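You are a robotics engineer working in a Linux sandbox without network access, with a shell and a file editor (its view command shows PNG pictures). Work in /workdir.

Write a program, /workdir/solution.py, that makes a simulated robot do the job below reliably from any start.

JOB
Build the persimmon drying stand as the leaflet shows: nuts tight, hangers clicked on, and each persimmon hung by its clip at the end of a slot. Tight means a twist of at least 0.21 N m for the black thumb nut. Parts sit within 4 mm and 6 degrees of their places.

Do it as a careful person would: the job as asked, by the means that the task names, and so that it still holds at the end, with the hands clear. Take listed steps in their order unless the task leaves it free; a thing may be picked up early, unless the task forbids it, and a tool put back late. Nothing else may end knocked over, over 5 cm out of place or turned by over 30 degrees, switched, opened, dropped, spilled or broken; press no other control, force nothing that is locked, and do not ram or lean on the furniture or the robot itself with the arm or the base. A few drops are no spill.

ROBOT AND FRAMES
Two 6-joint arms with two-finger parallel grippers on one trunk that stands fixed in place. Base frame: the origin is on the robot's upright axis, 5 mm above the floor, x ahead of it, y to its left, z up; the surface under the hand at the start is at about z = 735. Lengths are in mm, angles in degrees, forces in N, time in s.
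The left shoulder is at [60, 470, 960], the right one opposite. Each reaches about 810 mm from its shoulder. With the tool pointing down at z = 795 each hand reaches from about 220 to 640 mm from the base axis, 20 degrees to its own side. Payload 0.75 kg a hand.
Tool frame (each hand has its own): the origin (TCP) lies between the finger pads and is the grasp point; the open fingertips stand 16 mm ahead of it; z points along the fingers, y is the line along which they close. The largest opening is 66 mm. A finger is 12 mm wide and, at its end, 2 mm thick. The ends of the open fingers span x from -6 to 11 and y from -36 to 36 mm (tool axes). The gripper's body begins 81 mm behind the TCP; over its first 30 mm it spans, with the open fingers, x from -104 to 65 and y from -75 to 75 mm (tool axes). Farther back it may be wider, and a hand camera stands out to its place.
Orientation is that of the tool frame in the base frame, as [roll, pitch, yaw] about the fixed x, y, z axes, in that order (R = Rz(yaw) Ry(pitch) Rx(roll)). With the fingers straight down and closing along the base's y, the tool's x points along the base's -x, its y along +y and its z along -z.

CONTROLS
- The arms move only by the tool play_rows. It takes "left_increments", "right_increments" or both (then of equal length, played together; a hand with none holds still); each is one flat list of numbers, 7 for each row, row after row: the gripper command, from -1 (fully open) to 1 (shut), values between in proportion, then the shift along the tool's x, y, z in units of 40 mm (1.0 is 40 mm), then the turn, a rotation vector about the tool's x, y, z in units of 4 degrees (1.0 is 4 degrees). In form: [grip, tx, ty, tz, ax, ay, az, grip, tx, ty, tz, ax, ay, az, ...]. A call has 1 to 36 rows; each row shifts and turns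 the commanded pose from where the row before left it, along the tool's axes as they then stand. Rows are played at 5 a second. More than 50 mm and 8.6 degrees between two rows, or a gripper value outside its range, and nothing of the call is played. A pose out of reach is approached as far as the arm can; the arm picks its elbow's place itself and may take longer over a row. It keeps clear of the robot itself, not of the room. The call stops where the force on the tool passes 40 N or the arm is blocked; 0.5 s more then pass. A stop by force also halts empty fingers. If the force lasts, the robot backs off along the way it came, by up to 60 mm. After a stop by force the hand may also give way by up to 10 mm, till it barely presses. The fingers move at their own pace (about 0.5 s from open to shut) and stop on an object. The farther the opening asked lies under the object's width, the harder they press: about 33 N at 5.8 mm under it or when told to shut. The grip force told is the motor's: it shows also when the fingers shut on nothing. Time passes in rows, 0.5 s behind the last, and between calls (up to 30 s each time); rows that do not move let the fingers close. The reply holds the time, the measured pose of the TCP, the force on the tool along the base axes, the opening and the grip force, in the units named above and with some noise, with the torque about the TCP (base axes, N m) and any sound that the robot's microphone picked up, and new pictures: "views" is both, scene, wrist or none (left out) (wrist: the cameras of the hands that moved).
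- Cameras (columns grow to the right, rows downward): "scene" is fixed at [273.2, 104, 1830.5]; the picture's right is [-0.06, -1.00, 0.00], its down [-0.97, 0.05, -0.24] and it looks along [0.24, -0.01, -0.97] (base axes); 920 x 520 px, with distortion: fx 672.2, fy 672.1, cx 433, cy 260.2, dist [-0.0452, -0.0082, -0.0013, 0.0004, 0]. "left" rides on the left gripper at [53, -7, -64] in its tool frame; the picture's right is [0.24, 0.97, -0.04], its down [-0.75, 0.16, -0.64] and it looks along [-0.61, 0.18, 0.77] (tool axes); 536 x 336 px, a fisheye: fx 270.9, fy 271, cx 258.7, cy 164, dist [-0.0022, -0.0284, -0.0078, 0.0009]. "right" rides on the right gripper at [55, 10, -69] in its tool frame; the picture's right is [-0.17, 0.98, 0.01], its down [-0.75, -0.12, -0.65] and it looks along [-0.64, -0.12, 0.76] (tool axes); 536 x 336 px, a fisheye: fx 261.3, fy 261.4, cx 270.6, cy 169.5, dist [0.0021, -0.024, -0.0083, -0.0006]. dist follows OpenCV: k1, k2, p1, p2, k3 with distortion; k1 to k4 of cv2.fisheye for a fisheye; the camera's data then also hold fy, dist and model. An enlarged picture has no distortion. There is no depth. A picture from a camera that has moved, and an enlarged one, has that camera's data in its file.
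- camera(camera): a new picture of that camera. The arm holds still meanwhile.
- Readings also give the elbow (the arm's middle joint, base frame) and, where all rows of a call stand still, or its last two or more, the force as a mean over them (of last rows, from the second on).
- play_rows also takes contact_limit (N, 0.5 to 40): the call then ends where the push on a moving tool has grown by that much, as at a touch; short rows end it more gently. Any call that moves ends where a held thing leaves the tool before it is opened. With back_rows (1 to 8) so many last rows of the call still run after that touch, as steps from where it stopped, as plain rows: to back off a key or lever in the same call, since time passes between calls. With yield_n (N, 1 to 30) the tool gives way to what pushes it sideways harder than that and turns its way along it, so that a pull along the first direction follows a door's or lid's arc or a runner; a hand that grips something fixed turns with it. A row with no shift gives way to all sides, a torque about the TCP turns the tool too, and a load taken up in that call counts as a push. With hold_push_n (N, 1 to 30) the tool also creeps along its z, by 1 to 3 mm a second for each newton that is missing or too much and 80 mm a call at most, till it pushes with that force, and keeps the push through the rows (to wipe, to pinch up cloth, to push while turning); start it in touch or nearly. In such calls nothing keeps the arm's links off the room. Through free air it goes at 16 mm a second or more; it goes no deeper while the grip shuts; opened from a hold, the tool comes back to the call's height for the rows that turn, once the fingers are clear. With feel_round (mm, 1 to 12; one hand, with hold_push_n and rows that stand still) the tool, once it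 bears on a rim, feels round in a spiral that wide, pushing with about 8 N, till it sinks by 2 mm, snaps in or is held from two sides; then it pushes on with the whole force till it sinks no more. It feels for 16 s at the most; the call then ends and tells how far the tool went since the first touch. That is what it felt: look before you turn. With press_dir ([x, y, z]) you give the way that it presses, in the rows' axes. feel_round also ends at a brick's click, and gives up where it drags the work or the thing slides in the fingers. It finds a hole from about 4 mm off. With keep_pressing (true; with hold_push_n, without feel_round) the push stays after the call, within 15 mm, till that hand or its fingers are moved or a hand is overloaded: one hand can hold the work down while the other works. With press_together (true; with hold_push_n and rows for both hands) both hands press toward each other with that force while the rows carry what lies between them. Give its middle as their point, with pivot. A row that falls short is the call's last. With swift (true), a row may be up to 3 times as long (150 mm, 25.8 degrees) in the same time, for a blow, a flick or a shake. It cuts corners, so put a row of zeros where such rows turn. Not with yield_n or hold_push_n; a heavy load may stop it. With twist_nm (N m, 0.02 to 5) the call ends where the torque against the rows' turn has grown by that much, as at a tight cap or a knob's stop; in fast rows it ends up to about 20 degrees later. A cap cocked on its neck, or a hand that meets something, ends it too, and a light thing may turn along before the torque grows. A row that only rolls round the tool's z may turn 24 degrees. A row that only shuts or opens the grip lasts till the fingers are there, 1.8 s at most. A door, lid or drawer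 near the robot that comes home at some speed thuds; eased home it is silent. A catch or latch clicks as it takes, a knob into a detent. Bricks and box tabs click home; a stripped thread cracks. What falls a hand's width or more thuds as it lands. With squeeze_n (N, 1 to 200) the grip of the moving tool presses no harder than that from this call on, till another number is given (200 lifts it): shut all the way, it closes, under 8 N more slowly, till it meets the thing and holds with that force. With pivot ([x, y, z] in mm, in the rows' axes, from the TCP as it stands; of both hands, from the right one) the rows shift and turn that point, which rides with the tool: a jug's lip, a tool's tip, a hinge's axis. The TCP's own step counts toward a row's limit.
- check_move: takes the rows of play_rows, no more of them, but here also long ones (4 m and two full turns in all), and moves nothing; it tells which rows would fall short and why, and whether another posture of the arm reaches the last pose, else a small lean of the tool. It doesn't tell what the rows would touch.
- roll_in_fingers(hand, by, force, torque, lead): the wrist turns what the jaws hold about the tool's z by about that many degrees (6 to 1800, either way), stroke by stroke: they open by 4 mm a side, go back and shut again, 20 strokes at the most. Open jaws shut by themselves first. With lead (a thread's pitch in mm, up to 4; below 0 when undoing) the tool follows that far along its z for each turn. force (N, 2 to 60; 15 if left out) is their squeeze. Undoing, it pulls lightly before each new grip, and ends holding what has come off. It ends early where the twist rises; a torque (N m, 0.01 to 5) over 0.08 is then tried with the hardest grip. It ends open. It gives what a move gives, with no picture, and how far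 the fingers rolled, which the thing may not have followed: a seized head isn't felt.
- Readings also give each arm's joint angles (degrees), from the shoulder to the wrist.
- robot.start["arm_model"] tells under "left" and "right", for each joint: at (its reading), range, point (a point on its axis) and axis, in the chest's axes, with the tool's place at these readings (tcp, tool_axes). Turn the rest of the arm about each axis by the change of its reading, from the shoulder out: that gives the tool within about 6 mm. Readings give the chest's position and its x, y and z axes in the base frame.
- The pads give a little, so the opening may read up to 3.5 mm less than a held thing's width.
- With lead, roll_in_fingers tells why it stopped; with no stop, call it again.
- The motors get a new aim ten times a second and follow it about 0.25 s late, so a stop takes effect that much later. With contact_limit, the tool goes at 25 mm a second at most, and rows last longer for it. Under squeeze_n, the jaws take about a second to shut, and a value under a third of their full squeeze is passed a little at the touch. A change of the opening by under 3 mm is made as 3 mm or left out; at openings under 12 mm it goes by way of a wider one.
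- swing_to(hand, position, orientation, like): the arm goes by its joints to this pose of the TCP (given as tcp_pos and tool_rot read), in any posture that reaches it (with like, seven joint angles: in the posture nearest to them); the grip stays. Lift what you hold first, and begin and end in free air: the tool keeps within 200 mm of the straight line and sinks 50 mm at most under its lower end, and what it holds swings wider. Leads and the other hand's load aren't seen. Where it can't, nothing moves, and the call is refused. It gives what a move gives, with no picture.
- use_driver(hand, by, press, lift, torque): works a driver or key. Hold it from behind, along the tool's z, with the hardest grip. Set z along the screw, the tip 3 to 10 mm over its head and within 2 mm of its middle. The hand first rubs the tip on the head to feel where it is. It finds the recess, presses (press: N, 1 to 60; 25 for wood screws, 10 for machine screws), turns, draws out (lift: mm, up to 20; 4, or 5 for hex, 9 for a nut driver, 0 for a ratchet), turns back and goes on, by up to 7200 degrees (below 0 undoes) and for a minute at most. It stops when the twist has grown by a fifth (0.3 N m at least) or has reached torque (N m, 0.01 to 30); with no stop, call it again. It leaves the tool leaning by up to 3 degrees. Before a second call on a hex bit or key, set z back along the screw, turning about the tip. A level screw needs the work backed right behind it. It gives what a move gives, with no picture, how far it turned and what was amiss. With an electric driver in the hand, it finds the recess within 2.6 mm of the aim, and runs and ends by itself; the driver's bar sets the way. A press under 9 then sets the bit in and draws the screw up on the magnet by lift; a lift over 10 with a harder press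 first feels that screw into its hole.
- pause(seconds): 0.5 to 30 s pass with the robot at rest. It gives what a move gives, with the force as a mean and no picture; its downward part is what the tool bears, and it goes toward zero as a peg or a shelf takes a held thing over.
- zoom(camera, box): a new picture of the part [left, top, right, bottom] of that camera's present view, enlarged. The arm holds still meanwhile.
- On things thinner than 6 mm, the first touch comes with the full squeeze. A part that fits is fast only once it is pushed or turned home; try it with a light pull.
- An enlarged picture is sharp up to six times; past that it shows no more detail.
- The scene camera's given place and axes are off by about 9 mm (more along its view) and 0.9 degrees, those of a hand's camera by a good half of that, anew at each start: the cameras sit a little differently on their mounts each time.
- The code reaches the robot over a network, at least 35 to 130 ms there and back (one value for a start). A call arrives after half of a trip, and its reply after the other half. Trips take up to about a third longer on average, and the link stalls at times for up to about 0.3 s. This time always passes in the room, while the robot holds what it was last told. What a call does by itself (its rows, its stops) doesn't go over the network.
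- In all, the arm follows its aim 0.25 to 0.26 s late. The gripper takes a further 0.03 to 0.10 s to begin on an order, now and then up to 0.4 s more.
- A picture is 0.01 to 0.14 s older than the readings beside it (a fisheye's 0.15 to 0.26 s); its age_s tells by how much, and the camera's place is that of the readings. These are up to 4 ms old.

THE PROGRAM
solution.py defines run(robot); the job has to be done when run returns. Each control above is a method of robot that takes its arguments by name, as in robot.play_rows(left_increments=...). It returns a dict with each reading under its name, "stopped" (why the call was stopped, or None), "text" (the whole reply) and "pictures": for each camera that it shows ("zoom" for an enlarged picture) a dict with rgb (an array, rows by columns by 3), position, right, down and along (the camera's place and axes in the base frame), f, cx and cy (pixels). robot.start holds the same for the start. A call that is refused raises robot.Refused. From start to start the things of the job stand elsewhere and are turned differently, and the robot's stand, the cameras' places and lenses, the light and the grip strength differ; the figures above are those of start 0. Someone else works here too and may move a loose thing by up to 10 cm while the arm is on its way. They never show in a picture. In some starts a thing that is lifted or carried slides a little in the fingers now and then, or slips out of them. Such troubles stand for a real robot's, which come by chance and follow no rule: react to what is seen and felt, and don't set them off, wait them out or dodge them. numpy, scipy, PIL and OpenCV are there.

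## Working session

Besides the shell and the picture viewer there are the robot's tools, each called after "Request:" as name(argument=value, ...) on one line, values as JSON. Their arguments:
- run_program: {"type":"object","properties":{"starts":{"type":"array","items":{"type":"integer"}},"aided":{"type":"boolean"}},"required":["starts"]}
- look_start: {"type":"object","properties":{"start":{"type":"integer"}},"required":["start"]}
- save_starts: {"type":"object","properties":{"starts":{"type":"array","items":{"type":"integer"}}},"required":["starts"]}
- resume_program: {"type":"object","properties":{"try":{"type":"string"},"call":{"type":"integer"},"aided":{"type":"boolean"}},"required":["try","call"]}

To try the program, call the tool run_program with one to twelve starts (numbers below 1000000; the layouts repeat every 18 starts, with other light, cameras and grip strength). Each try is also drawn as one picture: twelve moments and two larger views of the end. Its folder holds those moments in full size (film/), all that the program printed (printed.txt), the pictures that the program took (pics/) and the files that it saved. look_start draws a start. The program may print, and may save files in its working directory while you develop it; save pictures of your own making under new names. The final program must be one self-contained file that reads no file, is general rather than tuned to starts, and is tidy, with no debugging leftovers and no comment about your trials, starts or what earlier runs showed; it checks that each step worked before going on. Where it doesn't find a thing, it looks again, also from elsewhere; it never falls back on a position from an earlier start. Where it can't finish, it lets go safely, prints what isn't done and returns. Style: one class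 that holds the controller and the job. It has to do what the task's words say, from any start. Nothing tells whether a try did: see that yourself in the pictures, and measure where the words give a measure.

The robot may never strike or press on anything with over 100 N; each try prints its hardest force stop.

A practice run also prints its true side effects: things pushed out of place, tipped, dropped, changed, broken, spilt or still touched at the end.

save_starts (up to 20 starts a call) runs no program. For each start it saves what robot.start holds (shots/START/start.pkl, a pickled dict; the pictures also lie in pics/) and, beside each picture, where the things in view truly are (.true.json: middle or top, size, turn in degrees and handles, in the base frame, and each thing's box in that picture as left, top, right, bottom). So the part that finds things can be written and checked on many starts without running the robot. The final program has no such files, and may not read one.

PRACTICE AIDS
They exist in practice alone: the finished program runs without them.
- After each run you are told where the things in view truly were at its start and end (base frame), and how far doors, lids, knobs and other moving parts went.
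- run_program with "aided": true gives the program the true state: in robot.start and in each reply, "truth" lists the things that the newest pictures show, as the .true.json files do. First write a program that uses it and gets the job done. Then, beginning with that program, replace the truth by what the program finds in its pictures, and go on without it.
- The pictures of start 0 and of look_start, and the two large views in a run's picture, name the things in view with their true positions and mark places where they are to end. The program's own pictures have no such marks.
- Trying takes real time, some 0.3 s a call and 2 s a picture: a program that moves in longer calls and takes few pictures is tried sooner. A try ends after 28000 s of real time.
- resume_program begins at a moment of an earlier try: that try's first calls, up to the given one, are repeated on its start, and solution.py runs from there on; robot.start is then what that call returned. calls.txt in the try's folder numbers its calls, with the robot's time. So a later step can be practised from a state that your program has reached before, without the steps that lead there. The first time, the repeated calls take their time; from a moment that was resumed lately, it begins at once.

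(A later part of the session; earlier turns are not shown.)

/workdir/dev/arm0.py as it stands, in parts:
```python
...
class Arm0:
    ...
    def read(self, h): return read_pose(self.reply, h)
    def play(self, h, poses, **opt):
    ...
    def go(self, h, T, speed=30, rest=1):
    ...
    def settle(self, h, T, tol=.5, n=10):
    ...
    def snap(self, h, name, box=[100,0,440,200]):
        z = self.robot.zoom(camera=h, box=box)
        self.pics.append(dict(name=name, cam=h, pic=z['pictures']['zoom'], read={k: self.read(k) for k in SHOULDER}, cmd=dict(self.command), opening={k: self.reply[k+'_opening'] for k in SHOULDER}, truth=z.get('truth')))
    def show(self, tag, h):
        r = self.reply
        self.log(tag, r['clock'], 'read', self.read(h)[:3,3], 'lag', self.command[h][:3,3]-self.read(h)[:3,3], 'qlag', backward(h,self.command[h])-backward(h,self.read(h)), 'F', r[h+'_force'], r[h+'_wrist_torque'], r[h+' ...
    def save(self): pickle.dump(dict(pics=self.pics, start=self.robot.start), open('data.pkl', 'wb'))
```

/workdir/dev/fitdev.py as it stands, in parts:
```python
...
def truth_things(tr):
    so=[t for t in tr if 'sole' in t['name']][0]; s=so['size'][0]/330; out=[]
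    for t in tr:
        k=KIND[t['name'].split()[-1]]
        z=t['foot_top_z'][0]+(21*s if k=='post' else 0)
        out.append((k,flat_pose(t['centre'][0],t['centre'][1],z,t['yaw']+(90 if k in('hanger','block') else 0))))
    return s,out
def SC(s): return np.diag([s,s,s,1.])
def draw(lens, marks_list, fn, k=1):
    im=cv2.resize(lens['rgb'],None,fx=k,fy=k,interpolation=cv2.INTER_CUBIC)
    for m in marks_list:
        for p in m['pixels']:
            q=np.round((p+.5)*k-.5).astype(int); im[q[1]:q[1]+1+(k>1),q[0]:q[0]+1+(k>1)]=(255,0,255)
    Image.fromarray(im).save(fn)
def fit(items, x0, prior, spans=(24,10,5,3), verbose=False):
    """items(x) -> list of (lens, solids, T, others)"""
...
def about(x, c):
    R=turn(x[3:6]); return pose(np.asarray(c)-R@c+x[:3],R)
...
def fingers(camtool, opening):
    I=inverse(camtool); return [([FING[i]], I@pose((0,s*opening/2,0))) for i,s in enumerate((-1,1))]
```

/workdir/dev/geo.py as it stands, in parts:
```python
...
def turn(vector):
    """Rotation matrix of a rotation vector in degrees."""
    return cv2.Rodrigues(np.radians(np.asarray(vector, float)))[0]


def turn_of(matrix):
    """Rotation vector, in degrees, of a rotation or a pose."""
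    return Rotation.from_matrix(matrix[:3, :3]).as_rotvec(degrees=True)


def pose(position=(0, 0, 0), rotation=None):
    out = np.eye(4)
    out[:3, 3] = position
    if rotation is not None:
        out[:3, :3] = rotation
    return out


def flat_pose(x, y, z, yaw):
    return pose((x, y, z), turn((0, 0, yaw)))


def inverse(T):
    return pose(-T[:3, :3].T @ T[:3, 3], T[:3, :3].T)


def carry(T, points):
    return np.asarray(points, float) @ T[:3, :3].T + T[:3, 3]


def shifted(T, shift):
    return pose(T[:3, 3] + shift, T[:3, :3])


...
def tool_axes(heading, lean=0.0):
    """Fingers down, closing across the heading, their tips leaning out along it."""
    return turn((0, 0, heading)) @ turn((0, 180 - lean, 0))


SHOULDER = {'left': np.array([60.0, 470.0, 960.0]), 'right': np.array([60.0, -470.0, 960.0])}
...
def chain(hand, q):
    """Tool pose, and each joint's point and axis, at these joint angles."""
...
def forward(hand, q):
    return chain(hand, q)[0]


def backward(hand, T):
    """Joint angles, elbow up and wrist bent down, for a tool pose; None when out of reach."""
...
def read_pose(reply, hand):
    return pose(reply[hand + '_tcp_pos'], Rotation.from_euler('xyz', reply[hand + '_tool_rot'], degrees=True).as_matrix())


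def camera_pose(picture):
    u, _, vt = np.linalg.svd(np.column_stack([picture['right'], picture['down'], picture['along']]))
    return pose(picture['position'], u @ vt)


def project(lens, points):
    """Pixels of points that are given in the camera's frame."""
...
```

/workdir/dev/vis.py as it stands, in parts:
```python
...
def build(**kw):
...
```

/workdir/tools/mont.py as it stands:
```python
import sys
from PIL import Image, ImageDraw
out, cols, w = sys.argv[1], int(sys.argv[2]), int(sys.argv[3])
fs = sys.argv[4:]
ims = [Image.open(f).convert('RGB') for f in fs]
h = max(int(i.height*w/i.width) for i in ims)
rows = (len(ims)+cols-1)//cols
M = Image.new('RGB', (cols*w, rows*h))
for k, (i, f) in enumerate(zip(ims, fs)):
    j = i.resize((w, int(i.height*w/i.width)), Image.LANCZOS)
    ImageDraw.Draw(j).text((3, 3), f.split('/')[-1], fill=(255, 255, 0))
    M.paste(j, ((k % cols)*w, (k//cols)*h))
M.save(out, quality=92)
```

```bash
cd /workdir && cat runs/006_start15/log.txt | cut -c1-190
```

```text
settle [1.22 1.22 2.49 2.74 0.71 1.06 0.19] 0.19
settle [0.48] 0.21
settle [0.63 0.94 1.45 1.8  1.89 0.88 1.4  1.29 0.75 0.24] 0.23
settle [0.87 1.32 0.97 0.82 0.72 0.81 0.94 0.26] 0.25
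settle [0.6  0.65 0.21] 0.08
settle [1.24 0.56 0.7  0.7  0.98 0.44] 0.2
settle [1.04 1.16 0.8  0.64 0.8  0.85 1.29 0.89 0.53 2.87] 0.13
settle [0.71 0.75 0.19] 0.14
settle [1.07 1.09 0.74 0.76 0.7  0.69 0.5  0.42] 0.26
settle [0.86 0.8  0.56 0.99 0.86 0.9  1.38 1.05 0.45] 0.11
settle [1.45 1.16 0.62 0.83 0.82 2.02 0.63 0.63 0.43] 0.31
settle [1.82 1.44 1.4  0.63 1.01 0.98 0.97 0.85 0.79 0.87] 0.24
settle [1.21 1.54 0.46] 0.61
settle [1.82 1.67 1.21 0.24] 0.44
settle [0.57 0.89 0.76 0.49] 0.31
settle [1.7  1.09 1.31 1.16 2.07 1.66 2.78 0.99 0.89 1.25] 0.49
settle [1.57 0.88 0.69 1.05 1.24 1.15 1.7  1.36 0.38] 0.33
settle [1.81 0.65 0.82 0.55 0.65 1.32 0.71 2.2  1.64 0.62] 0.17
settle [0.89 0.99 1.21 1.35 1.3  2.11 0.78 0.53 1.11 1.24] 0.22
settle [1.91 0.34] 0.53
settle [1.8  1.29 1.21 2.63 1.98 0.43] 0.3
settle [1.3  0.72 0.7  0.6  1.23 1.28 0.35] 0.15
settle [1.17 0.89 1.18 0.37] 0.12
settle [1.4  1.18 1.3  1.1  0.54 1.23 0.78 1.05 1.06 0.36] 0.02
settle [2.61 2.05 3.49 1.11 1.18 1.26 1.27 1.49 1.49 0.37] 0.49
pre 210.5 read [329.9  60.2 764.4] lag [ 2.41 -6.8  11.6 ] qlag [-0.16 -0.88 -0.92 -0.13  0.55  0.02] F [-1.6, 3.2, -1.4] [0.02, 0.03, 0.0] 0.0
down 211.6 read [329.8  59.4 764.5] lag [ 2.51 -6.    8.5 ] qlag [-0.09 -0.58 -0.81 -0.14  0.23  0.1 ] F [-2.0, 2.3, -2.3] [0.18, 0.21, 0.06] 0.0
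down 212.8 read [330.5  58.2 764.6] lag [ 1.81 -4.8   5.4 ] qlag [-0.07 -0.23 -0.79 -0.2   0.26  0.16] F [-2.8, 4.1, -0.1] [0.23, 0.21, 0.06] 0.0
down 213.9 read [331.6  57.5 764.6] lag [ 0.71 -4.1   2.4 ] qlag [-0.16  0.09 -0.73 -0.11  0.19  0.02] F [-3.1, 5.7, 0.0] [0.18, 0.18, -0.01] 0.0
down 215.1 read [331.6  56.6 764.7] lag [ 0.71 -3.2  -0.7 ] qlag [-0.08  0.49 -0.82 -0.16  0.17  0.11] F [-5.9, 8.6, 2.2] [0.16, 0.18, 0.04] 0.0
down 216.3 read [332.5  55.5 763.5] lag [-0.19 -2.1  -2.5 ] qlag [-0.09  0.63 -0.69 -0.2   0.2   0.14] F [-4.3, 8.0, 3.2] [0.23, 0.2, 0.03] 0.0
down 217.4 read [332.5  55.3 760.6] lag [-0.19 -1.9  -2.6 ] qlag [-0.07  0.67 -0.76 -0.21  0.33  0.17] F [-3.9, 6.7, 2.7] [0.2, 0.12, 0.04] 0.0
down 218.6 read [332.4  55.6 758. ] lag [-0.09 -2.2  -3.  ] qlag [-0.08  0.71 -0.75 -0.2   0.18  0.14] F [-5.9, 8.7, 3.0] [0.19, 0.22, 0.01] 0.0
down 219.7 read [332.3  55.6 753.8] lag [ 0.01 -2.2  -1.8 ] qlag [-0.07  0.58 -0.77 -0.2   0.33  0.16] F [-5.0, 9.1, 3.3] [0.2, 0.16, -0.01] 0.0
down 220.9 read [332.4  55.3 751.3] lag [-0.09 -1.9  -2.3 ] qlag [-0.07  0.59 -0.68 -0.2   0.22  0.17] F [-5.9, 8.3, 2.7] [0.17, 0.13, 0.04] 0.0
down 222.1 read [332.6  55.  750.5] lag [-0.29 -1.6  -4.5 ] qlag [-0.06  0.86 -0.69 -0.21  0.08  0.08] F [-4.4, 8.1, 6.9] [0.25, 0.24, 0.03] 0.0
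down 223.2 read [332.7  54.9 750.5] lag [-0.39 -1.5  -7.5 ] qlag [-0.07  1.2  -0.68 -0.21 -0.28  0.07] F [-6.6, 10.4, 11.8] [0.33, 0.28, 0.05] 0.0
down 224.4 read [332.7  54.9 750.4] lag [ -0.39  -1.5  -10.4 ] qlag [-0.07  1.55 -0.72 -0.21 -0.6   0.07] F [-9.4, 14.4, 17.3] [0.44, 0.38, 0.05] 0.0
down 225.5 read [332.8  54.8 750.4] lag [ -0.49  -1.4  -13.4 ] qlag [-0.07  1.9  -0.71 -0.21 -0.95  0.07] F [-10.6, 16.4, 21.1] [0.56, 0.44, 0.06] 0.0
down 226.7 read [332.8  54.8 750.4] lag [ -0.49  -1.4  -16.4 ] qlag [-0.07  2.27 -0.76 -0.21 -1.27  0.06] F [-11.3, 18.2, 24.7] [0.61, 0.47, 0.04] 0.0
down 227.9 read [332.8  54.8 750.4] lag [ -0.49  -1.4  -19.4 ] qlag [-0.06  2.7  -0.93 -0.22 -1.43  0.08] F [-14.2, 21.5, 28.9] [0.74, 0.49, 0.03] 0.0
STOP stopped in row 2 (left hand): the force on the tool passed its limit at 40 N (the readings are from after the stop); the commanded pose is now the measured one
down 228.8 read [331.6  53.7 750.7] lag [  0.71  -0.3  -22.7 ] qlag [ 0.04  3.09 -0.93  0.03 -1.79  0.02] F [-0.4, -0.5, 2.1] [0.08, 0.08, -0.01] 0.0
up 229.9 read [331.5  53.8 750.7] lag [  0.81  -0.4  -19.7 ] qlag [ 0.04  2.68 -0.8   0.04 -1.61  0.01] F [-1.0, 0.6, -0.1] [-0.25, -0.13, -0.01] 0.0
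up 231.1 read [330.6  55.3 750.8] lag [  1.71  -1.9  -16.8 ] qlag [ 0.06  2.37 -0.85 -0.03 -1.66  0.07] F [-0.9, -0.2, -2.7] [-0.23, -0.11, 0.04] 0.0
up 232.3 read [329.8  56.6 750.7] lag [  2.51  -3.2  -13.7 ] qlag [ 0.03  1.96 -0.74  0.04 -1.86  0.  ] F [-1.7, 1.1, -3.0] [-0.24, -0.1, 0.04] 0.0
up 233.4 read [329.3  57.6 750.6] lag [  3.01  -4.2  -10.6 ] qlag [ 0.04  1.58 -0.7  -0.04 -1.83  0.07] F [2.9, -4.8, -5.0] [-0.24, -0.09, 0.08] 0.0
up 234.6 read [329.1  57.9 752.7] lag [ 3.21 -4.5  -9.7 ] qlag [ 0.04  1.47 -0.68 -0.03 -1.83  0.05] F [3.1, -5.4, -5.0] [-0.19, -0.08, -0.01] 0.0
up 235.7 read [329.3  58.  754.3] lag [ 3.01 -4.6  -8.3 ] qlag [ 0.01  1.29 -0.65 -0.03 -1.69  0.03] F [3.4, -5.7, -4.8] [-0.23, -0.11, 0.01] 0.0
up 236.9 read [329.4  57.9 757.1] lag [ 2.91 -4.5  -8.1 ] qlag [ 0.01  1.24 -0.59 -0.03 -1.7   0.02] F [2.6, -5.1, -5.2] [-0.24, -0.09, 0.01] 0.0
up 238.1 read [329.3  58.3 760.5] lag [ 3.01 -4.9  -8.5 ] qlag [-0.01  1.29 -0.59 -0.01 -1.85 -0.  ] F [2.7, -5.0, -6.1] [-0.26, -0.13, 0.01] 0.0
up 239.2 read [328.9  58.9 762.4] lag [ 3.41 -5.5  -7.4 ] qlag [-0.02  1.16 -0.58  0.02 -1.92 -0.03] F [0.9, -2.2, -4.7] [-0.23, -0.13, 0.05] 0.0
up 240.4 read [329.5  58.8 766.1] lag [ 2.81 -5.4  -8.1 ] qlag [-0.07  1.22 -0.54  0.   -1.92 -0.07] F [0.7, -2.5, -5.3] [-0.23, -0.08, 0.03] 0.0
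up 241.5 read [329.4  59.  768.7] lag [ 2.91 -5.6  -7.7 ] qlag [-0.08  1.15 -0.49  0.02 -2.01 -0.08] F [1.5, -1.6, -5.3] [-0.19, -0.14, 0.04] 0.0
up 242.7 read [329.8  58.4 772.5] lag [ 2.51 -5.   -8.5 ] qlag [-0.06  1.28 -0.57 -0.02 -1.76 -0.05] F [2.6, -5.8, -5.5] [-0.21, -0.11, 0.01] 0.0
up 243.9 read [329.5  58.8 774.8] lag [ 2.81 -5.4  -7.8 ] qlag [-0.07  1.22 -0.61 -0.01 -1.76 -0.06] F [2.9, -3.5, -5.5] [-0.22, -0.12, 0.04] 0.0
up 245.0 read [329.5  58.8 777.7] lag [ 2.81 -5.4  -7.7 ] qlag [-0.07  1.15 -0.48  0.   -1.91 -0.07] F [1.8, -3.2, -5.1] [-0.25, -0.1, 0.02] 0.0
up 246.2 read [329.1  59.5 780.3] lag [ 3.21 -6.1  -7.3 ] qlag [-0.08  1.17 -0.62  0.02 -1.9  -0.09] F [1.0, -1.5, -5.8] [-0.21, -0.12, 0.02] 0.0
up 247.3 read [329.   59.8 782.9] lag [ 3.31 -6.4  -6.9 ] qlag [-0.09  1.17 -0.71  0.02 -1.81 -0.1 ] F [1.2, -1.0, -5.8] [-0.22, -0.1, 0.01] 0.0
back 248.3 read [331.2  60.3 782.8] lag [  1.92  -2.68 -20.33] qlag [ 0.07  2.64 -0.55 -0.18 -2.41 -0.11] F [-0.2, -2.2, 0.1] [0.3, 0.08, -0.03] 0.0
STOP stopped in row 4 (left hand): the force on the tool changed by as much as was asked; the commanded pose now lies on the row's line, as far along as the tool got
contact 249.7 read [332.4  59.  782.5] lag [  0.72  -1.38 -77.03] qlag [ 0.06  9.69 -1.53 -0.27 -7.98  0.04] F [-3.9, 4.7, -0.4] [-0.2, -0.14, -0.04] 0.0
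clock: 249.7
left_tcp_pos: [332.4, 59.0, 782.5]
left_tool_rot: [180.0, 0.7, 130.2]
left_force: [-3.9, 4.7, -0.4]
left_wrist_torque: [-0.2, -0.14, -0.04]
left_opening: 0.0
left_grip_force: 0.0
left_joint angles: [56.5, 40.7, 0.0, 83.0, -0.1, 55.6, 6.7]
left_elbow: [193.0, 268.9, 1148.0]
right_tcp_pos: [139.7, -217.5, 1034.5]
right_tool_rot: [-179.6, 1.4, -108.0]
right_force: [-0.4, 2.0, 0.8]
right_
zero 250.5 read [332.4  59.  782.5] lag [0. 0. 0.] qlag [0. 0. 0. 0. 0. 0.] F [-3.2, 4.9, -0.9] [-0.21, -0.17, -0.04] 0.0
up30 251.4 read [329.   63.9 795.9] lag [ 3.4 -4.9 16.6] qlag [ 0.01 -1.81 -0.26  0.03  0.15 -0.01] F [-2.3, 1.3, -5.4] [-0.19, -0.15, -0.02] 0.0
up20 252.4 read [328.9  64.  815.8] lag [ 3.5 -5.  16.7] qlag [ 0.01 -1.61 -0.64  0.01  0.44  0.01] F [-1.0, 0.9, -5.0] [-0.16, -0.19, -0.06] 0.0
back 253.8 read [331.8  59.2 760.9] lag [-5.83  3.78 -8.73] qlag [-0.3   0.66  0.74 -0.07 -0.25  0.15] F [1.2, -1.3, 3.4] [0.21, 0.16, -0.05] 0.0
hold 257.3 read [331.8  59.3 750.5] lag [-5.83  3.68  1.67] qlag [-0.31 -0.55  0.74 -0.07  0.96  0.15] F [-1.9, 3.8, 18.3] [0.09, 0.04, -0.01] 0.0
clock: 257.3
left_tcp_pos: [331.8, 59.3, 750.5]
left_tool_rot: [-180.0, 0.4, 130.2]
left_force: [-1.9, 3.8, 18.3]
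left_mean force: [-2.78, 5.71, 17.14]
left_wrist_torque: [0.09, 0.04, -0.01]
left_opening: 0.0
left_grip_force: 0.1
left_joint angles: [56.5, 44.5, 0.0, 82.9, -0.1, 52.2, 6.7]
left_elbow: [199.1, 259.0, 1132.1]
right_tcp_pos: [139.7, -217.5, 1034.5]
right_tool_rot: [-179.6, 1.4, -108.0]
right_force: [0.7, 1.3, 1.0]
right_mean force: [0.4, 1.62, 1.39]
right_wrist_torque: [-0.21, 0.07,
zero 258.1 read [331.8  59.3 750.5] lag [0. 0. 0.] qlag [0. 0. 0. 0. 0. 0.] F [-1.6, 3.5, 17.4] [0.08, 0.03, -0.02] 0.0
up30 259.0 read [327.5  64.9 754.4] lag [ 4.3 -5.6 26.1] qlag [ 0.04 -2.99 -0.14  0.05  1.11  0.11] F [5.0, -6.5, -5.7] [-0.15, -0.2, -0.03] 0.0
up20 260.0 read [326.5  66.4 773.1] lag [ 5.3 -7.1 27.4] qlag [ 0.02 -2.95 -0.52  0.12  0.96  0.05] F [2.6, -3.0, -5.7] [-0.17, -0.15, -0.05] 0.0
```

```bash
cd /workdir && cat >> dev/fitdev.py <<'EOF'
def grav(h,q):
    T,P,A=chain(h,q)
    ms=[(0.8,(P[1]+P[2])/2,2),(0.75,(P[2]+P[4])/2,3),(0.75,P[4]+T[:3,2]*80-T[:3,0]*12,6)]
    tau=np.zeros(6)
    for m,c,n in ms:
        for j in range(n): tau[j]+=A[j]@np.cross((c-P[j])/1000,[0,0,-9.81*m])
    return tau
EOF
cat > dev/t8.py <<'EOF'
from fitdev import *
from scipy.optimize import least_squares
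from functools import lru_cache
D=pickle.load(open(f'/workdir/runs/006_start15/data.pkl','rb'))
s,th=truth_things(D['start']['truth'])
th=[t for t in th if t[0] in('sole','beam')]
h='left'; L=[]
dims=dict(span=135.,socket=22.,notch=29.,pitch=70.,ndepth=4.,hole=5.,sw=160.,sh=26.,bl=310.,bw=28.,bh=22.)
M=build(**dims)
for p in D['pics']:
    lens=p['pic']; C=camera_pose(lens); T=p['read'][h]; L.append(dict(lens=lens,C=C,T=T))
CT=np.mean([inverse(l['T'])@l['C'] for l in L],0); print(np.std([(inverse(l['T'])@l['C'])[:3,3] for l in L],0)); F=fingers(CT,66)
for l in L:
    l['T']=l['C']@inverse(CT); l['x']=np.array([0,7,-3,0,0,0.])
for it in range(3):
    for l in L:
        items=lambda x:[(l['lens'],M[k],inverse(l['T']@about(x,np.zeros(3))@CT)@O@SC(s),F) for k,O in th]
        l['x'],l['cov'],l['q'],ms=fit(items,l['x'],[6,6,6,3,3,3],spans=(30,16,8,4,3) if it==0 else (3,))
    G=[l for l in L if l['q']>.65]
    @lru_cache(50)
    def bm(t): return build(**dict(zip(dims,t)))
    n=len(dims)
    def items(x):
        Mx=bm(tuple(x[:n])); B=th[1][1]@flat_pose(x[n],x[n+1],0,x[n+2])
        return [(l['lens'],Mx[k],inverse(l['T']@about(x[n+3+6*i:n+9+6*i],np.zeros(3))@CT)@O@SC(s),F) for i,l in enumerate(G[:10]) for k,O in (th[0],('beam',B))]
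    x,cov,q,ms=fit(items,np.r_[list(dims.values()),0,0,0,np.concatenate([l['x'] for l in G[:10]])],np.r_[[2]*n,1,1,1,[6,6,6,3,3,3]*10],spans=(5,3))
    dims=dict(zip(dims,x[:n])); M=build(**dims); th[1]=('beam',th[1][1]@flat_pose(x[n],x[n+1],0,x[n+2]))
    print(q,{k:round(float(v),2) for k,v in dims.items()})
for l in G: l['qq']=backward(h,l['T']); l['g']=grav(h,l['qq'])
qm=np.mean([l['qq'] for l in G],0)
for name in ('off','off+g','off+s','off+g+s'):
    def rs(p,raw=False):
        o=[]
        for l in G:
            dq=p[:6].copy()
            if 'g' in name: dq+=p[12:18]*l['g']
            if 's' in name: dq+=p[18:24]*(l['qq']-qm)/50
            Tm=flat_pose(*p[24:27],0)@forward(h,l['qq']+dq)@CT@pose(p[6:9],turn(p[9:12]))@inverse(CT)
            Tt=l['T']@about(l['x'],np.zeros(3))
            o.append(np.r_[Tt[:3,3]-Tm[:3,3],turn_of(Tt[:3,:3]@Tm[:3,:3].T)])
        o=np.array(o)
        if raw: return o
        return np.r_[(o*[1,1,1,3,3,3]).ravel()*3,p/np.r_[[3]*6,[5]*3,[.5]*3,[1]*6,[1]*6,3,3,1]]
    r=least_squares(rs,np.zeros(27),loss='soft_l1'); o=rs(r.x,True)
    print(name.ljust(9),len(G),o.std(0),np.median(np.abs(o),0))
    print('    off',r.x[:6],'mount',r.x[6:12],'g',r.x[12:18],'s',r.x[18:])
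EOF
cd dev && time python3 t8.py
```

```text
[0.2  0.2  0.21]
0.884323279681339 {'span': 134.82, 'socket': 20.48, 'notch': 29.35, 'pitch': 71.39, 'ndepth': 4.51, 'hole': 4.51, 'sw': 159.19, 'sh': 24.69, 'bl': 309.76, 'bw': 28.16, 'bh': 21.27}
0.8852412510545441 {'span': 134.82, 'socket': 20.46, 'notch': 29.35, 'pitch': 71.39, 'ndepth': 4.51, 'hole': 4.51, 'sw': 159.11, 'sh': 24.69, 'bl': 309.77, 'bw': 28.16, 'bh': 21.28}
0.8859650284274817 {'span': 134.83, 'socket': 20.44, 'notch': 29.35, 'pitch': 71.4, 'ndepth': 4.51, 'hole': 4.51, 'sw': 159.1, 'sh': 24.69, 'bl': 309.78, 'bw': 28.16, 'bh': 21.28}
off       24 [0.48 0.77 0.61 0.17 0.19 0.09] [0.16 0.42 0.35 0.12 0.09 0.08]
    off [-0.17  0.33 -0.1  -0.51 -0.71  1.05] mount [ 6.08  2.35  5.3  -0.12  0.74  0.35] g [-0. -0.  0.  0. -0.  0.] s [-0.   -0.    0.   -0.   -0.    0.    0.27  2.72  1.95]
off+g     24 [0.46 0.78 0.58 0.15 0.2  0.08] [0.19 0.38 0.38 0.1  0.07 0.06]
    off [-0.15  0.66  0.07 -0.52 -0.7   1.09] mount [6.08 2.75 4.51 0.01 0.77 0.35] g [-0.   -0.03 -0.1  -0.81 -0.21  0.  ] s [-0.   -0.    0.   -0.    0.   -0.   -0.17  2.9   1.15]
off+s     24 [0.51 0.72 0.52 0.15 0.19 0.07] [0.16 0.31 0.37 0.1  0.07 0.05]
    off [-0.18  0.74 -0.66 -0.51 -0.62  1.06] mount [ 6.    2.94  4.46 -0.05  0.76  0.35] g [0. 0. 0. 0. 0. 0.] s [-0.23 -0.05  0.19  0.19  0.17 -0.11 -0.88  3.81  1.73]
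off+g+s   24 [0.5  0.71 0.43 0.15 0.2  0.07] [0.19 0.32 0.24 0.1  0.07 0.06]
    off [-0.19 -1.4   0.8  -0.51 -0.55  1.06] mount [ 6.01  3.14  3.98 -0.    0.77  0.35] g [-0.    0.29 -0.47 -0.52  0.09 -0.  ] s [-0.26 -1.    0.16  0.01  0.16 -0.12 -0.85  3.9   0.7 ]
real	0m12.722s
user	0m13.441s
sys	0m0.113s
```

```bash
cat > /workdir/solution.py <<'EOF'
import sys; sys.path.insert(0,'/workdir/dev')
from arm0 import *
from PIL import Image
def run(robot):
    A = Arm0(robot)
    CT = {h: inverse(read_pose(robot.start,h))@camera_pose(robot.start['pictures'][h]) for h in SHOULDER}
    OFF = {'left': np.array([-0.17,0.33,-0.1,-0.51,-0.71,1.05]), 'right': np.array([-0.78,0.3,1.5,4,-2.5,-2.6])}
    def look(h, name, X, half):
        C = forward(h, backward(h, A.read(h))+OFF[h])@CT[h]; P = carry(inverse(C), X)
        lens = robot.start['pictures'][h]; u, v = project(lens, P); k = half*lens['f']/np.linalg.norm(P)
        A.snap(h, name, [int(max(0,u-k)), int(max(0,v-k)), int(min(535,u+k)), int(min(335,v+k))])
        Image.fromarray(A.pics[-1]['pic']['rgb'][::-1,::-1]).save(name+'.png')
    h = 'right'
    T = pose((330,-330,734+85), tool_axes(-14, 45)); A.go(h, shifted(T,[0,0,120])); A.go(h, T, rest=3)
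    look(h, 'h1', [475,-366,750], 85); look(h, 'h2', [464,-411,750], 40); look(h, 'h3', [475,-366,750], 40)
    A.go(h, shifted(T,[0,0,120]))
    T = pose((470,-230,880), tool_axes(30, 45)); A.go(h, T, rest=3)
    look(h, 'p1', [543,-181,865], 35)
    A.go(h, pose((300,-215,1030), tool_axes(50)))
    h = 'left'
    T = pose((430,380,734+80), tool_axes(0, 40)); A.go(h, shifted(T,[0,0,120])); A.go(h, T, rest=3)
    look(h, 'f1', [508,388,772], 48)
    A.go(h, shifted(T,[0,0,120]))
    A.jaw[h] = 1
    T = pose((602,226.3,758+30), tool_axes(-25, 15)); T = forward(h, backward(h, T)-OFF[h]); T = shifted(T, [0,-2.7,-2])
    A.go(h, shifted(T,[0,0,120])); A.go(h, T); A.settle(h, T, 1); look(h, 's1', [602,226.3,758], 25)
    T = shifted(T, [0,0,-24]); A.go(h, T); A.show('in', h); look(h, 's2', [602,226.3,758], 25)
    for i in range(9):
        A.play(h, [shifted(A.command[h], [-1.2*k, -3*k, 0]) for k in (1,2,3,3)]); A.show('drag', h)
    A.go(h, shifted(A.read(h), [-20,0,100]))
    A.save()
EOF
```

```text
(no output)
```

Request:
run_program(starts=[15], aided=true)

```text
start 15: the program ran to its end; ended at 45 s after 31 calls; force stops 0; side effects: none; picture: runs/007_start15/film.png
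truly, at the start (base frame, mm): drying stand sole middle [591.0, 102.0, 746.0], turned -95.0 degrees; notched beam middle [446.0, 111.0, 744.0], turned -84.0 degrees; stand post middle [543.0, -181.0, 811.0], turned 87.0 degrees; stand post middle [602.0, -184.0, 811.0], turned 87.0 degrees; peeled persimmon middle [319.0, 213.0, 769.0], turned -79.0 degrees; peeled persimmon middle [528.0, 311.0, 769.0], turned -97.0 degrees; peeled persimmon middle [599.0, 300.0, 769.0], turned -102.0 degrees; peeled persimmon middle [306.0, 367.0, 769.0], turned -103.0 degrees; peeled persimmon middle [508.0, 388.0, 769.0], turned -89.0 degrees; peeled persimmon middle [612.0, 443.0, 769.0], turned -104.0 degrees; black thumb nut middle [373.0, -106.0, 741.0], turned -58.0 degrees; black thumb nut middle [433.0, -122.0, 741.0], turned -66.0 degrees; green fruit hanger middle [475.0, -366.0, 749.0], turned -14.0 degrees; green fruit hanger middle [584.0, -354.0, 749.0], turned 32.0 degrees; green fruit hanger middle [737.0, -210.0, 749.0], turned 19.0 degrees; post block middle [572.0, -183.0, 746.0], turned -93.0 degrees
truly, at the end (base frame, mm): drying stand sole middle [570.0, 42.0, 746.0], turned -93.0 degrees; notched beam middle [446.0, 111.0, 744.0], turned -84.0 degrees; stand post middle [543.0, -181.0, 811.0], turned 87.0 degrees; stand post middle [602.0, -184.0, 811.0], turned 87.0 degrees; peeled persimmon middle [319.0, 213.0, 769.0], turned -79.0 degrees; peeled persimmon middle [528.0, 311.0, 769.0], turned -97.0 degrees; peeled persimmon middle [599.0, 300.0, 769.0], turned -102.0 degrees; peeled persimmon middle [306.0, 367.0, 769.0], turned -103.0 degrees; peeled persimmon middle [508.0, 388.0, 769.0], turned -89.0 degrees; peeled persimmon middle [612.0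, 443.0, 769.0], turned -104.0 degrees; black thumb nut middle [373.0, -106.0, 741.0], turned -58.0 degrees; black thumb nut middle [433.0, -122.0, 741.0], turned -66.0 degrees; green fruit hanger middle [475.0, -366.0, 749.0], turned -14.0 degrees; green fruit hanger middle [584.0, -354.0, 749.0], turned 32.0 degrees; green fruit hanger middle [737.0, -210.0, 749.0], turned 19.0 degrees; post block middle [572.0, -183.0, 746.0], turned -93.0 degrees
```

```bash
cd /workdir && d=runs/007_start15; cat $d/log.txt | cut -c1-190;  python3 tools/mont.py tmp/a.jpg 3 536 $d/{h1,h2,h3,p1,f1,s1}.png
```

```text
settle [2.54 2.05 1.04 0.3 ] 0.17
in 30.8 read [601.6 227.8 765.4] lag [ -2.85   3.57 -10.52] qlag [ 0.16  0.74  0.63  0.17 -0.63  0.03] F [0.9, -1.2, 4.3] [0.04, 0.27, 0.04] 0.0
drag 32.4 read [601.8 227.7 765. ] lag [ -6.65  -5.33 -10.12] qlag [-0.7   0.8   0.4  -0.16 -0.37 -0.  ] F [3.3, 3.5, 4.7] [0.07, 0.21, -0.01] 0.0
drag 33.8 read [599.5 221.4 764.9] lag [ -7.95  -8.03 -10.02] qlag [-0.93  0.86  0.23 -0.41 -0.17  0.03] F [-6.2, 8.4, 7.4] [0.01, 0.07, -0.01] 0.0
drag 35.1 read [597.6 215.5 765.5] lag [ -9.65 -11.13 -10.62] qlag [-1.21  0.96  0.12 -0.68 -0.09  0.51] F [-6.8, 9.1, 7.8] [-0.09, -0.19, 0.01] 0.0
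drag 36.5 read [595.6 210.5 765.9] lag [-11.25 -15.13 -11.02] qlag [-1.64  1.12 -0.11 -0.62 -0.02  0.25] F [-4.5, 11.1, 8.9] [-0.16, -0.21, 0.05] 0.0
drag 37.8 read [589.6 198.3 765.9] lag [ -8.85 -11.93 -11.02] qlag [-1.3   1.34 -0.55 -0.46  0.22 -0.01] F [-10.3, 12.6, 7.1] [-0.2, -0.27, 0.0] 0.0
drag 39.2 read [587.1 187.3 766.7] lag [ -9.95  -9.93 -11.82] qlag [-1.15  1.11  0.06 -0.6  -0.09  0.4 ] F [-11.0, 12.9, 8.5] [-0.17, -0.2, 0.02] 0.0
drag 40.5 read [584.4 179.9 767. ] lag [-10.85 -11.53 -12.12] qlag [-1.32  1.17 -0.02 -0.63 -0.09  0.44] F [-10.1, 12.9, 8.2] [-0.16, -0.2, 0.04] 0.0
drag 41.9 read [580.6 171.8 767. ] lag [-10.65 -12.43 -12.12] qlag [-1.39  1.3  -0.26 -0.61 -0.07 -0.03] F [-11.3, 14.1, 7.0] [-0.15, -0.22, 0.04] 0.0
drag 43.3 read [577.4 161.7 767.4] lag [-11.05 -11.33 -12.52] qlag [-1.3   1.31 -0.25 -0.71  0.08  0.5 ] F [-10.3, 12.7, 9.1] [-0.12, -0.19, 0.04] 0.0
```

View /workdir/tmp/a.jpg

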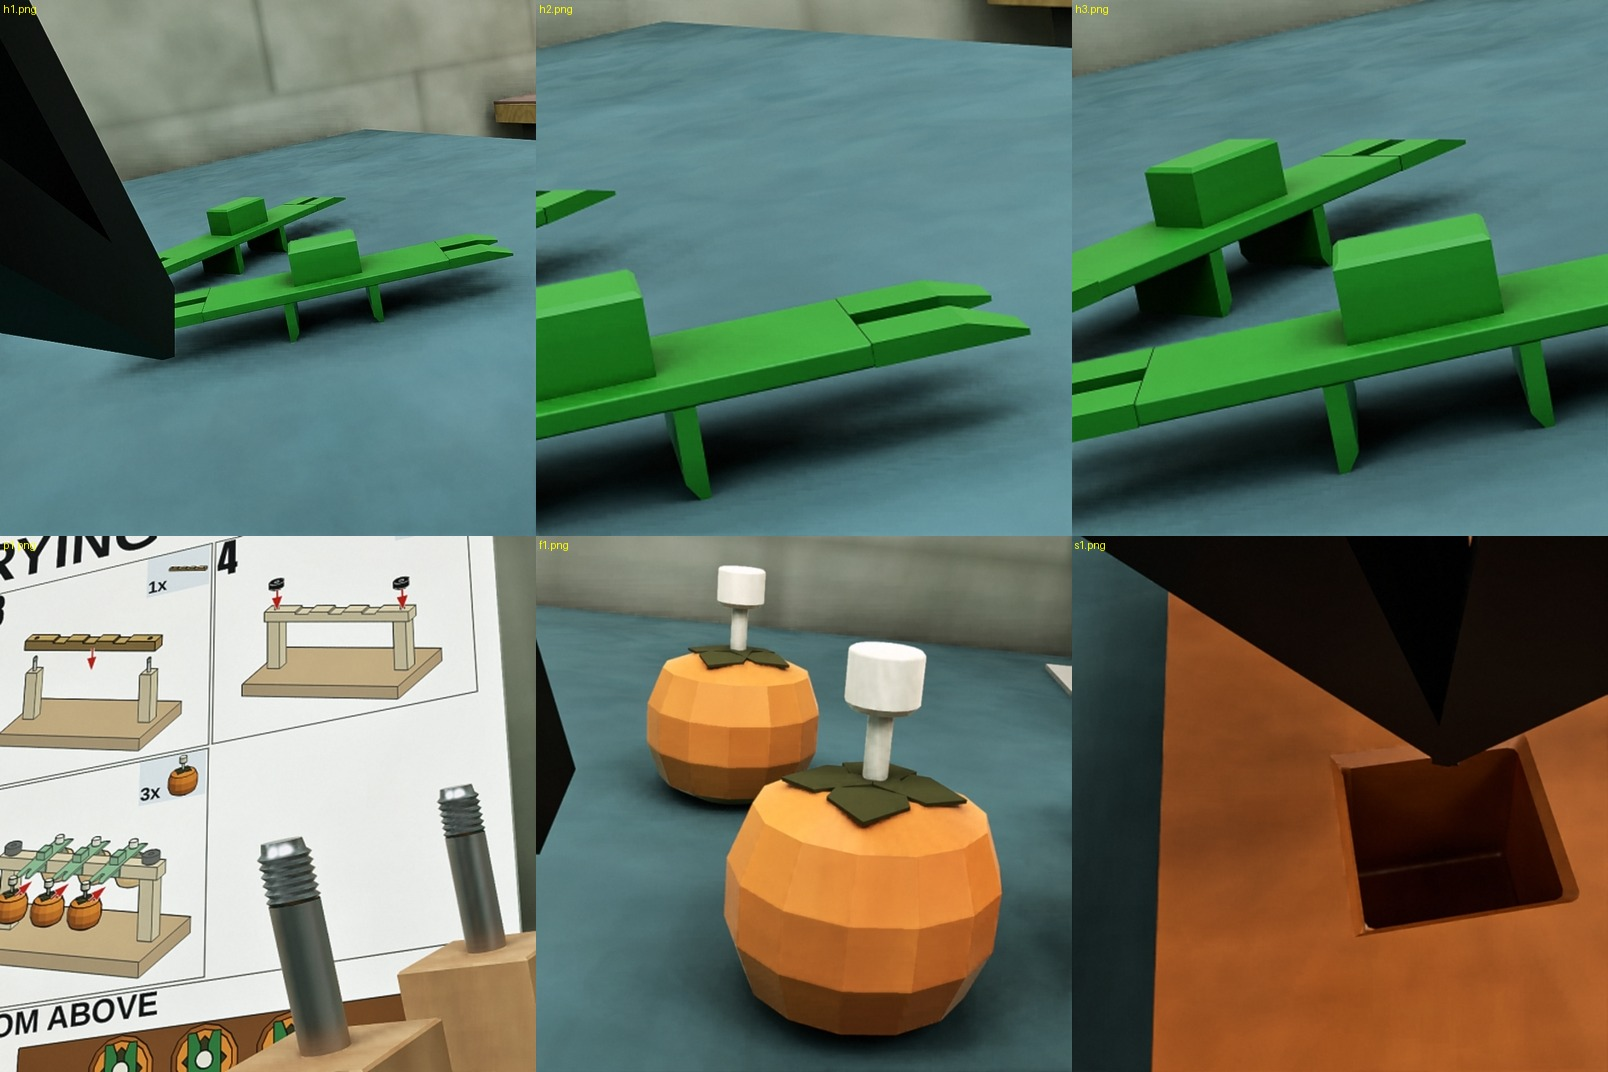

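Request:
save_starts(starts=[18,19,20,21,32,33,36,50,51,68])

```text
shots/18: start.pkl, pics/000_scene.true.json, pics/000_right.true.json, pics/000_left.true.json
shots/19: start.pkl, pics/000_scene.true.json, pics/000_right.true.json, pics/000_left.true.json
shots/20: start.pkl, pics/000_scene.true.json, pics/000_right.true.json, pics/000_left.true.json
shots/21: start.pkl, pics/000_scene.true.json, pics/000_right.true.json, pics/000_left.true.json
shots/32: start.pkl, pics/000_scene.true.json, pics/000_right.true.json, pics/000_left.true.json
shots/33: start.pkl, pics/000_scene.true.json, pics/000_right.true.json, pics/000_left.true.json
shots/36: start.pkl, pics/000_scene.true.json, pics/000_right.true.json, pics/000_left.true.json
shots/50: start.pkl, pics/000_scene.true.json, pics/000_right.true.json, pics/000_left.true.json
shots/51: start.pkl, pics/000_scene.true.json, pics/000_right.true.json, pics/000_left.true.json
shots/68: start.pkl, pics/000_scene.true.json, pics/000_right.true.json, pics/000_left.true.json
```

```bash
cd /workdir && python3 -c "
import json,pickle,numpy as np
for s in (0,18,36,14,32,50,68,15,33,51):
    th={}
    for c in ['scene','left','right']:
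        for t in json.load(open(f'shots/{s}/pics/000_{c}.true.json'))['things']:
            th[(t['name'],tuple(t['centre']))]=t
    d=pickle.load(open(f'shots/{s}/start.pkl','rb'))
    print(s,d['pictures']['scene']['position'],' '.join('%s(%d,%d,%d;%d;%d)'%(t['name'].split()[-1][:2],*t['centre'],t['yaw'],max(t['size'])) for k,t in sorted(th.items()) if t['name'].split()[-1] in('sole','post','hanger')))
"
cat > dev/t9.py <<'EOF'
from fitdev import *
from functools import lru_cache
cams=pickle.load(open('/workdir/tmp/scenecams.pkl','rb'))
S={}
for st in (16,2,15):
    D=pickle.load(open(f'/workdir/runs/004_start{st}/data.pkl','rb'))
    s,th=truth_things(D['start']['truth']); S[st]=(s,th,{p['name']:p['pic'] for p in D['pics'] if p['cam']=='scene'})
for kind,pn,dims in (('sole','sole',dict(span=135.,socket=20.5,sw=160.,sh=26.)),('beam','beam',dict(span=135.,notch=29.4,pitch=71.4,ndepth=4.5,hole=4.5,bl=310.,bw=28.,bh=22.)),
      ('post','post',dict(post=100.,stud=33.,studr=3.8,pw=26.)),('nut','nut',dict(nutr=15.,nuth=16.,nuthole=4.5)),
      ('hanger','hanger',dict(plate0=16.,plate1=20.,bossl=26.,bossw=16.,slotx=46.,slotw=6.5,mouthx=62.,mouthw=14.,legx=16.,legt=3.,legw=28.,hl=72.,hw=28.,hh=33.)),
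      ('fruit','persimmon',dict(headr=7.5,head0=65.,head1=76.,stemr=2.5,body=50.))):
    V=[]
    for st,(s,th,P) in S.items():
        for i,O in enumerate([O for k,O in th if k==kind][:2]):
            if pn+str(i+1) in P: V.append((P[pn+str(i+1)],inverse(cams[st]),O,s))
    @lru_cache(50)
    def bm(t): return build(**dict(zip(dims,t)))[kind][(1 if kind=='post' else 0):]
    n=len(dims)
    items=lambda x:[(l,bm(tuple(x[:n])),C@O@flat_pose(*x[n+4*i:n+4*i+4])@SC(s),[]) for i,(l,C,O,s) in enumerate(V)]
    x0=np.r_[list(dims.values()),np.zeros(4*len(V))]; pr=[1.5,1.5,1.5,1 if kind not in('nut','fruit') else 8]*len(V)
    x,cov,q,ms=fit(items,x0,np.r_[[.01]*n,pr],spans=(20,10))
    x,cov,q,ms=fit(items,x,np.r_[[2]*n,pr],spans=(14,8,5,3))
    print(kind,round(q,2),{k:round(float(v),2) for k,v in zip(dims,x)},x[n:].reshape(-1,4)[:,3])
    draw(V[2][0],[ms[2]],f'/workdir/tmp/d_{kind}.png',2)
EOF
cd dev && python3 t9.py; cd ..; python3 tools/mont.py tmp/a.jpg 2 920 tmp/d_{nut,fruit,beam,post}.png
```

```text
0 [ 273.2  104.  1830.5] so(538,56,749;-84;348) ha(366,-255,753;0;152) ha(557,-324,753;21;152) ha(666,-331,753;-20;152) po(573,-191,823;97;165) po(639,-182,823;-85;165)
18 [ 251.3 -154.5 1812.3] so(538,56,749;-84;348) ha(366,-255,753;0;152) ha(557,-324,753;21;152) ha(666,-331,753;-20;152) po(573,-191,823;97;165) po(639,-182,823;-85;165)
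36 [ 243.  -122.  1815.7] so(538,56,749;-84;348) ha(366,-255,753;0;152) ha(557,-324,753;21;152) ha(666,-331,753;-20;152) po(573,-191,823;97;165) po(639,-182,823;-85;165)
14 [ 236.6 -952.8 2180.1] so(529,162,757;-80;341) ha(452,-284,760;-26;149) ha(572,-229,760;20;149) ha(643,-248,760;28;149) po(546,-66,830;101;162) po(611,-53,830;101;162)
32 [   85.8 -1077.   2017.5] so(529,162,757;-80;341) ha(452,-284,760;-26;149) ha(572,-228,760;20;149) ha(643,-247,760;29;149) po(546,-66,830;101;162) po(611,-53,830;101;162)
50 [ 275.7  160.2 1791.8] so(529,162,757;-80;341) ha(452,-284,760;-26;149) ha(572,-229,760;20;149) ha(643,-248,760;28;149) po(546,-66,830;101;162) po(611,-53,830;101;162)
68 [ 250.    98.7 1787.4] so(529,162,757;-80;341) ha(452,-284,760;-26;149) ha(572,-229,760;20;149) ha(643,-248,760;28;149) po(546,-66,830;101;162) po(611,-53,830;101;162)
15 [ 341.3 -698.4 1449.5] so(591,102,746;-95;305) ha(475,-366,749;-14;133) ha(584,-354,749;32;133) ha(737,-210,749;19;133) po(543,-181,811;87;145) po(602,-184,811;87;145)
33 [ 328.5 -224.2 1781.4] so(591,103,746;-95;305) ha(475,-366,749;-14;133) ha(584,-353,749;32;133) ha(737,-210,749;19;133) po(543,-181,811;87;145) po(602,-184,811;87;145)
51 [ 290.4 -207.2 1777. ] so(591,102,746;-95;305) ha(475,-366,749;-14;133) ha(584,-354,749;32;133) ha(737,-210,749;19;133) po(543,-181,811;87;145) po(602,-184,811;87;145)
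sole 0.87 {'span': 135.32, 'socket': 20.96, 'sw': 159.66, 'sh': 25.34} [-0.3   0.43  0.22]
beam 0.83 {'span': 135.41, 'notch': 31.51, 'pitch': 72.24, 'ndepth': 5.81, 'hole': 4.64, 'bl': 310.84, 'bw': 27.96, 'bh': 21.4} [-0.05 -0.05 -0.19]
post 0.66 {'post': 102.45, 'stud': 30.35, 'studr': 3.68, 'pw': 26.06} [0.69 0.09 0.51 0.47 0.24 0.14]
nut 0.59 {'nutr': 15.09, 'nuth': 15.18, 'nuthole': 4.4} [ 16.98  16.88  17.38   8.55 -17.22 -16.32]
hanger 0.7 {'plate0': 14.68, 'plate1': 18.6, 'bossl': 25.87, 'bossw': 16.03, 'slotx': 46.49, 'slotw': 6.34, 'mouthx': 62.19, 'mouthw': 14.68, 'legx': 16.07, 'legt': 3.56, 'legw': 28.16, 'hl': 71.82, 'hw': 27.63, 'hh': 31.5} [ 0.24 -0.25 -0.33  0.07  0.12 -0.08]
fruit 0.49 {'headr': 7.46, 'head0': 66.85, 'head1': 76.97, 'stemr': 2.58, 'body': 51.63} [-5.04  1.06  3.93  0.55  3.05 -5.91]
```

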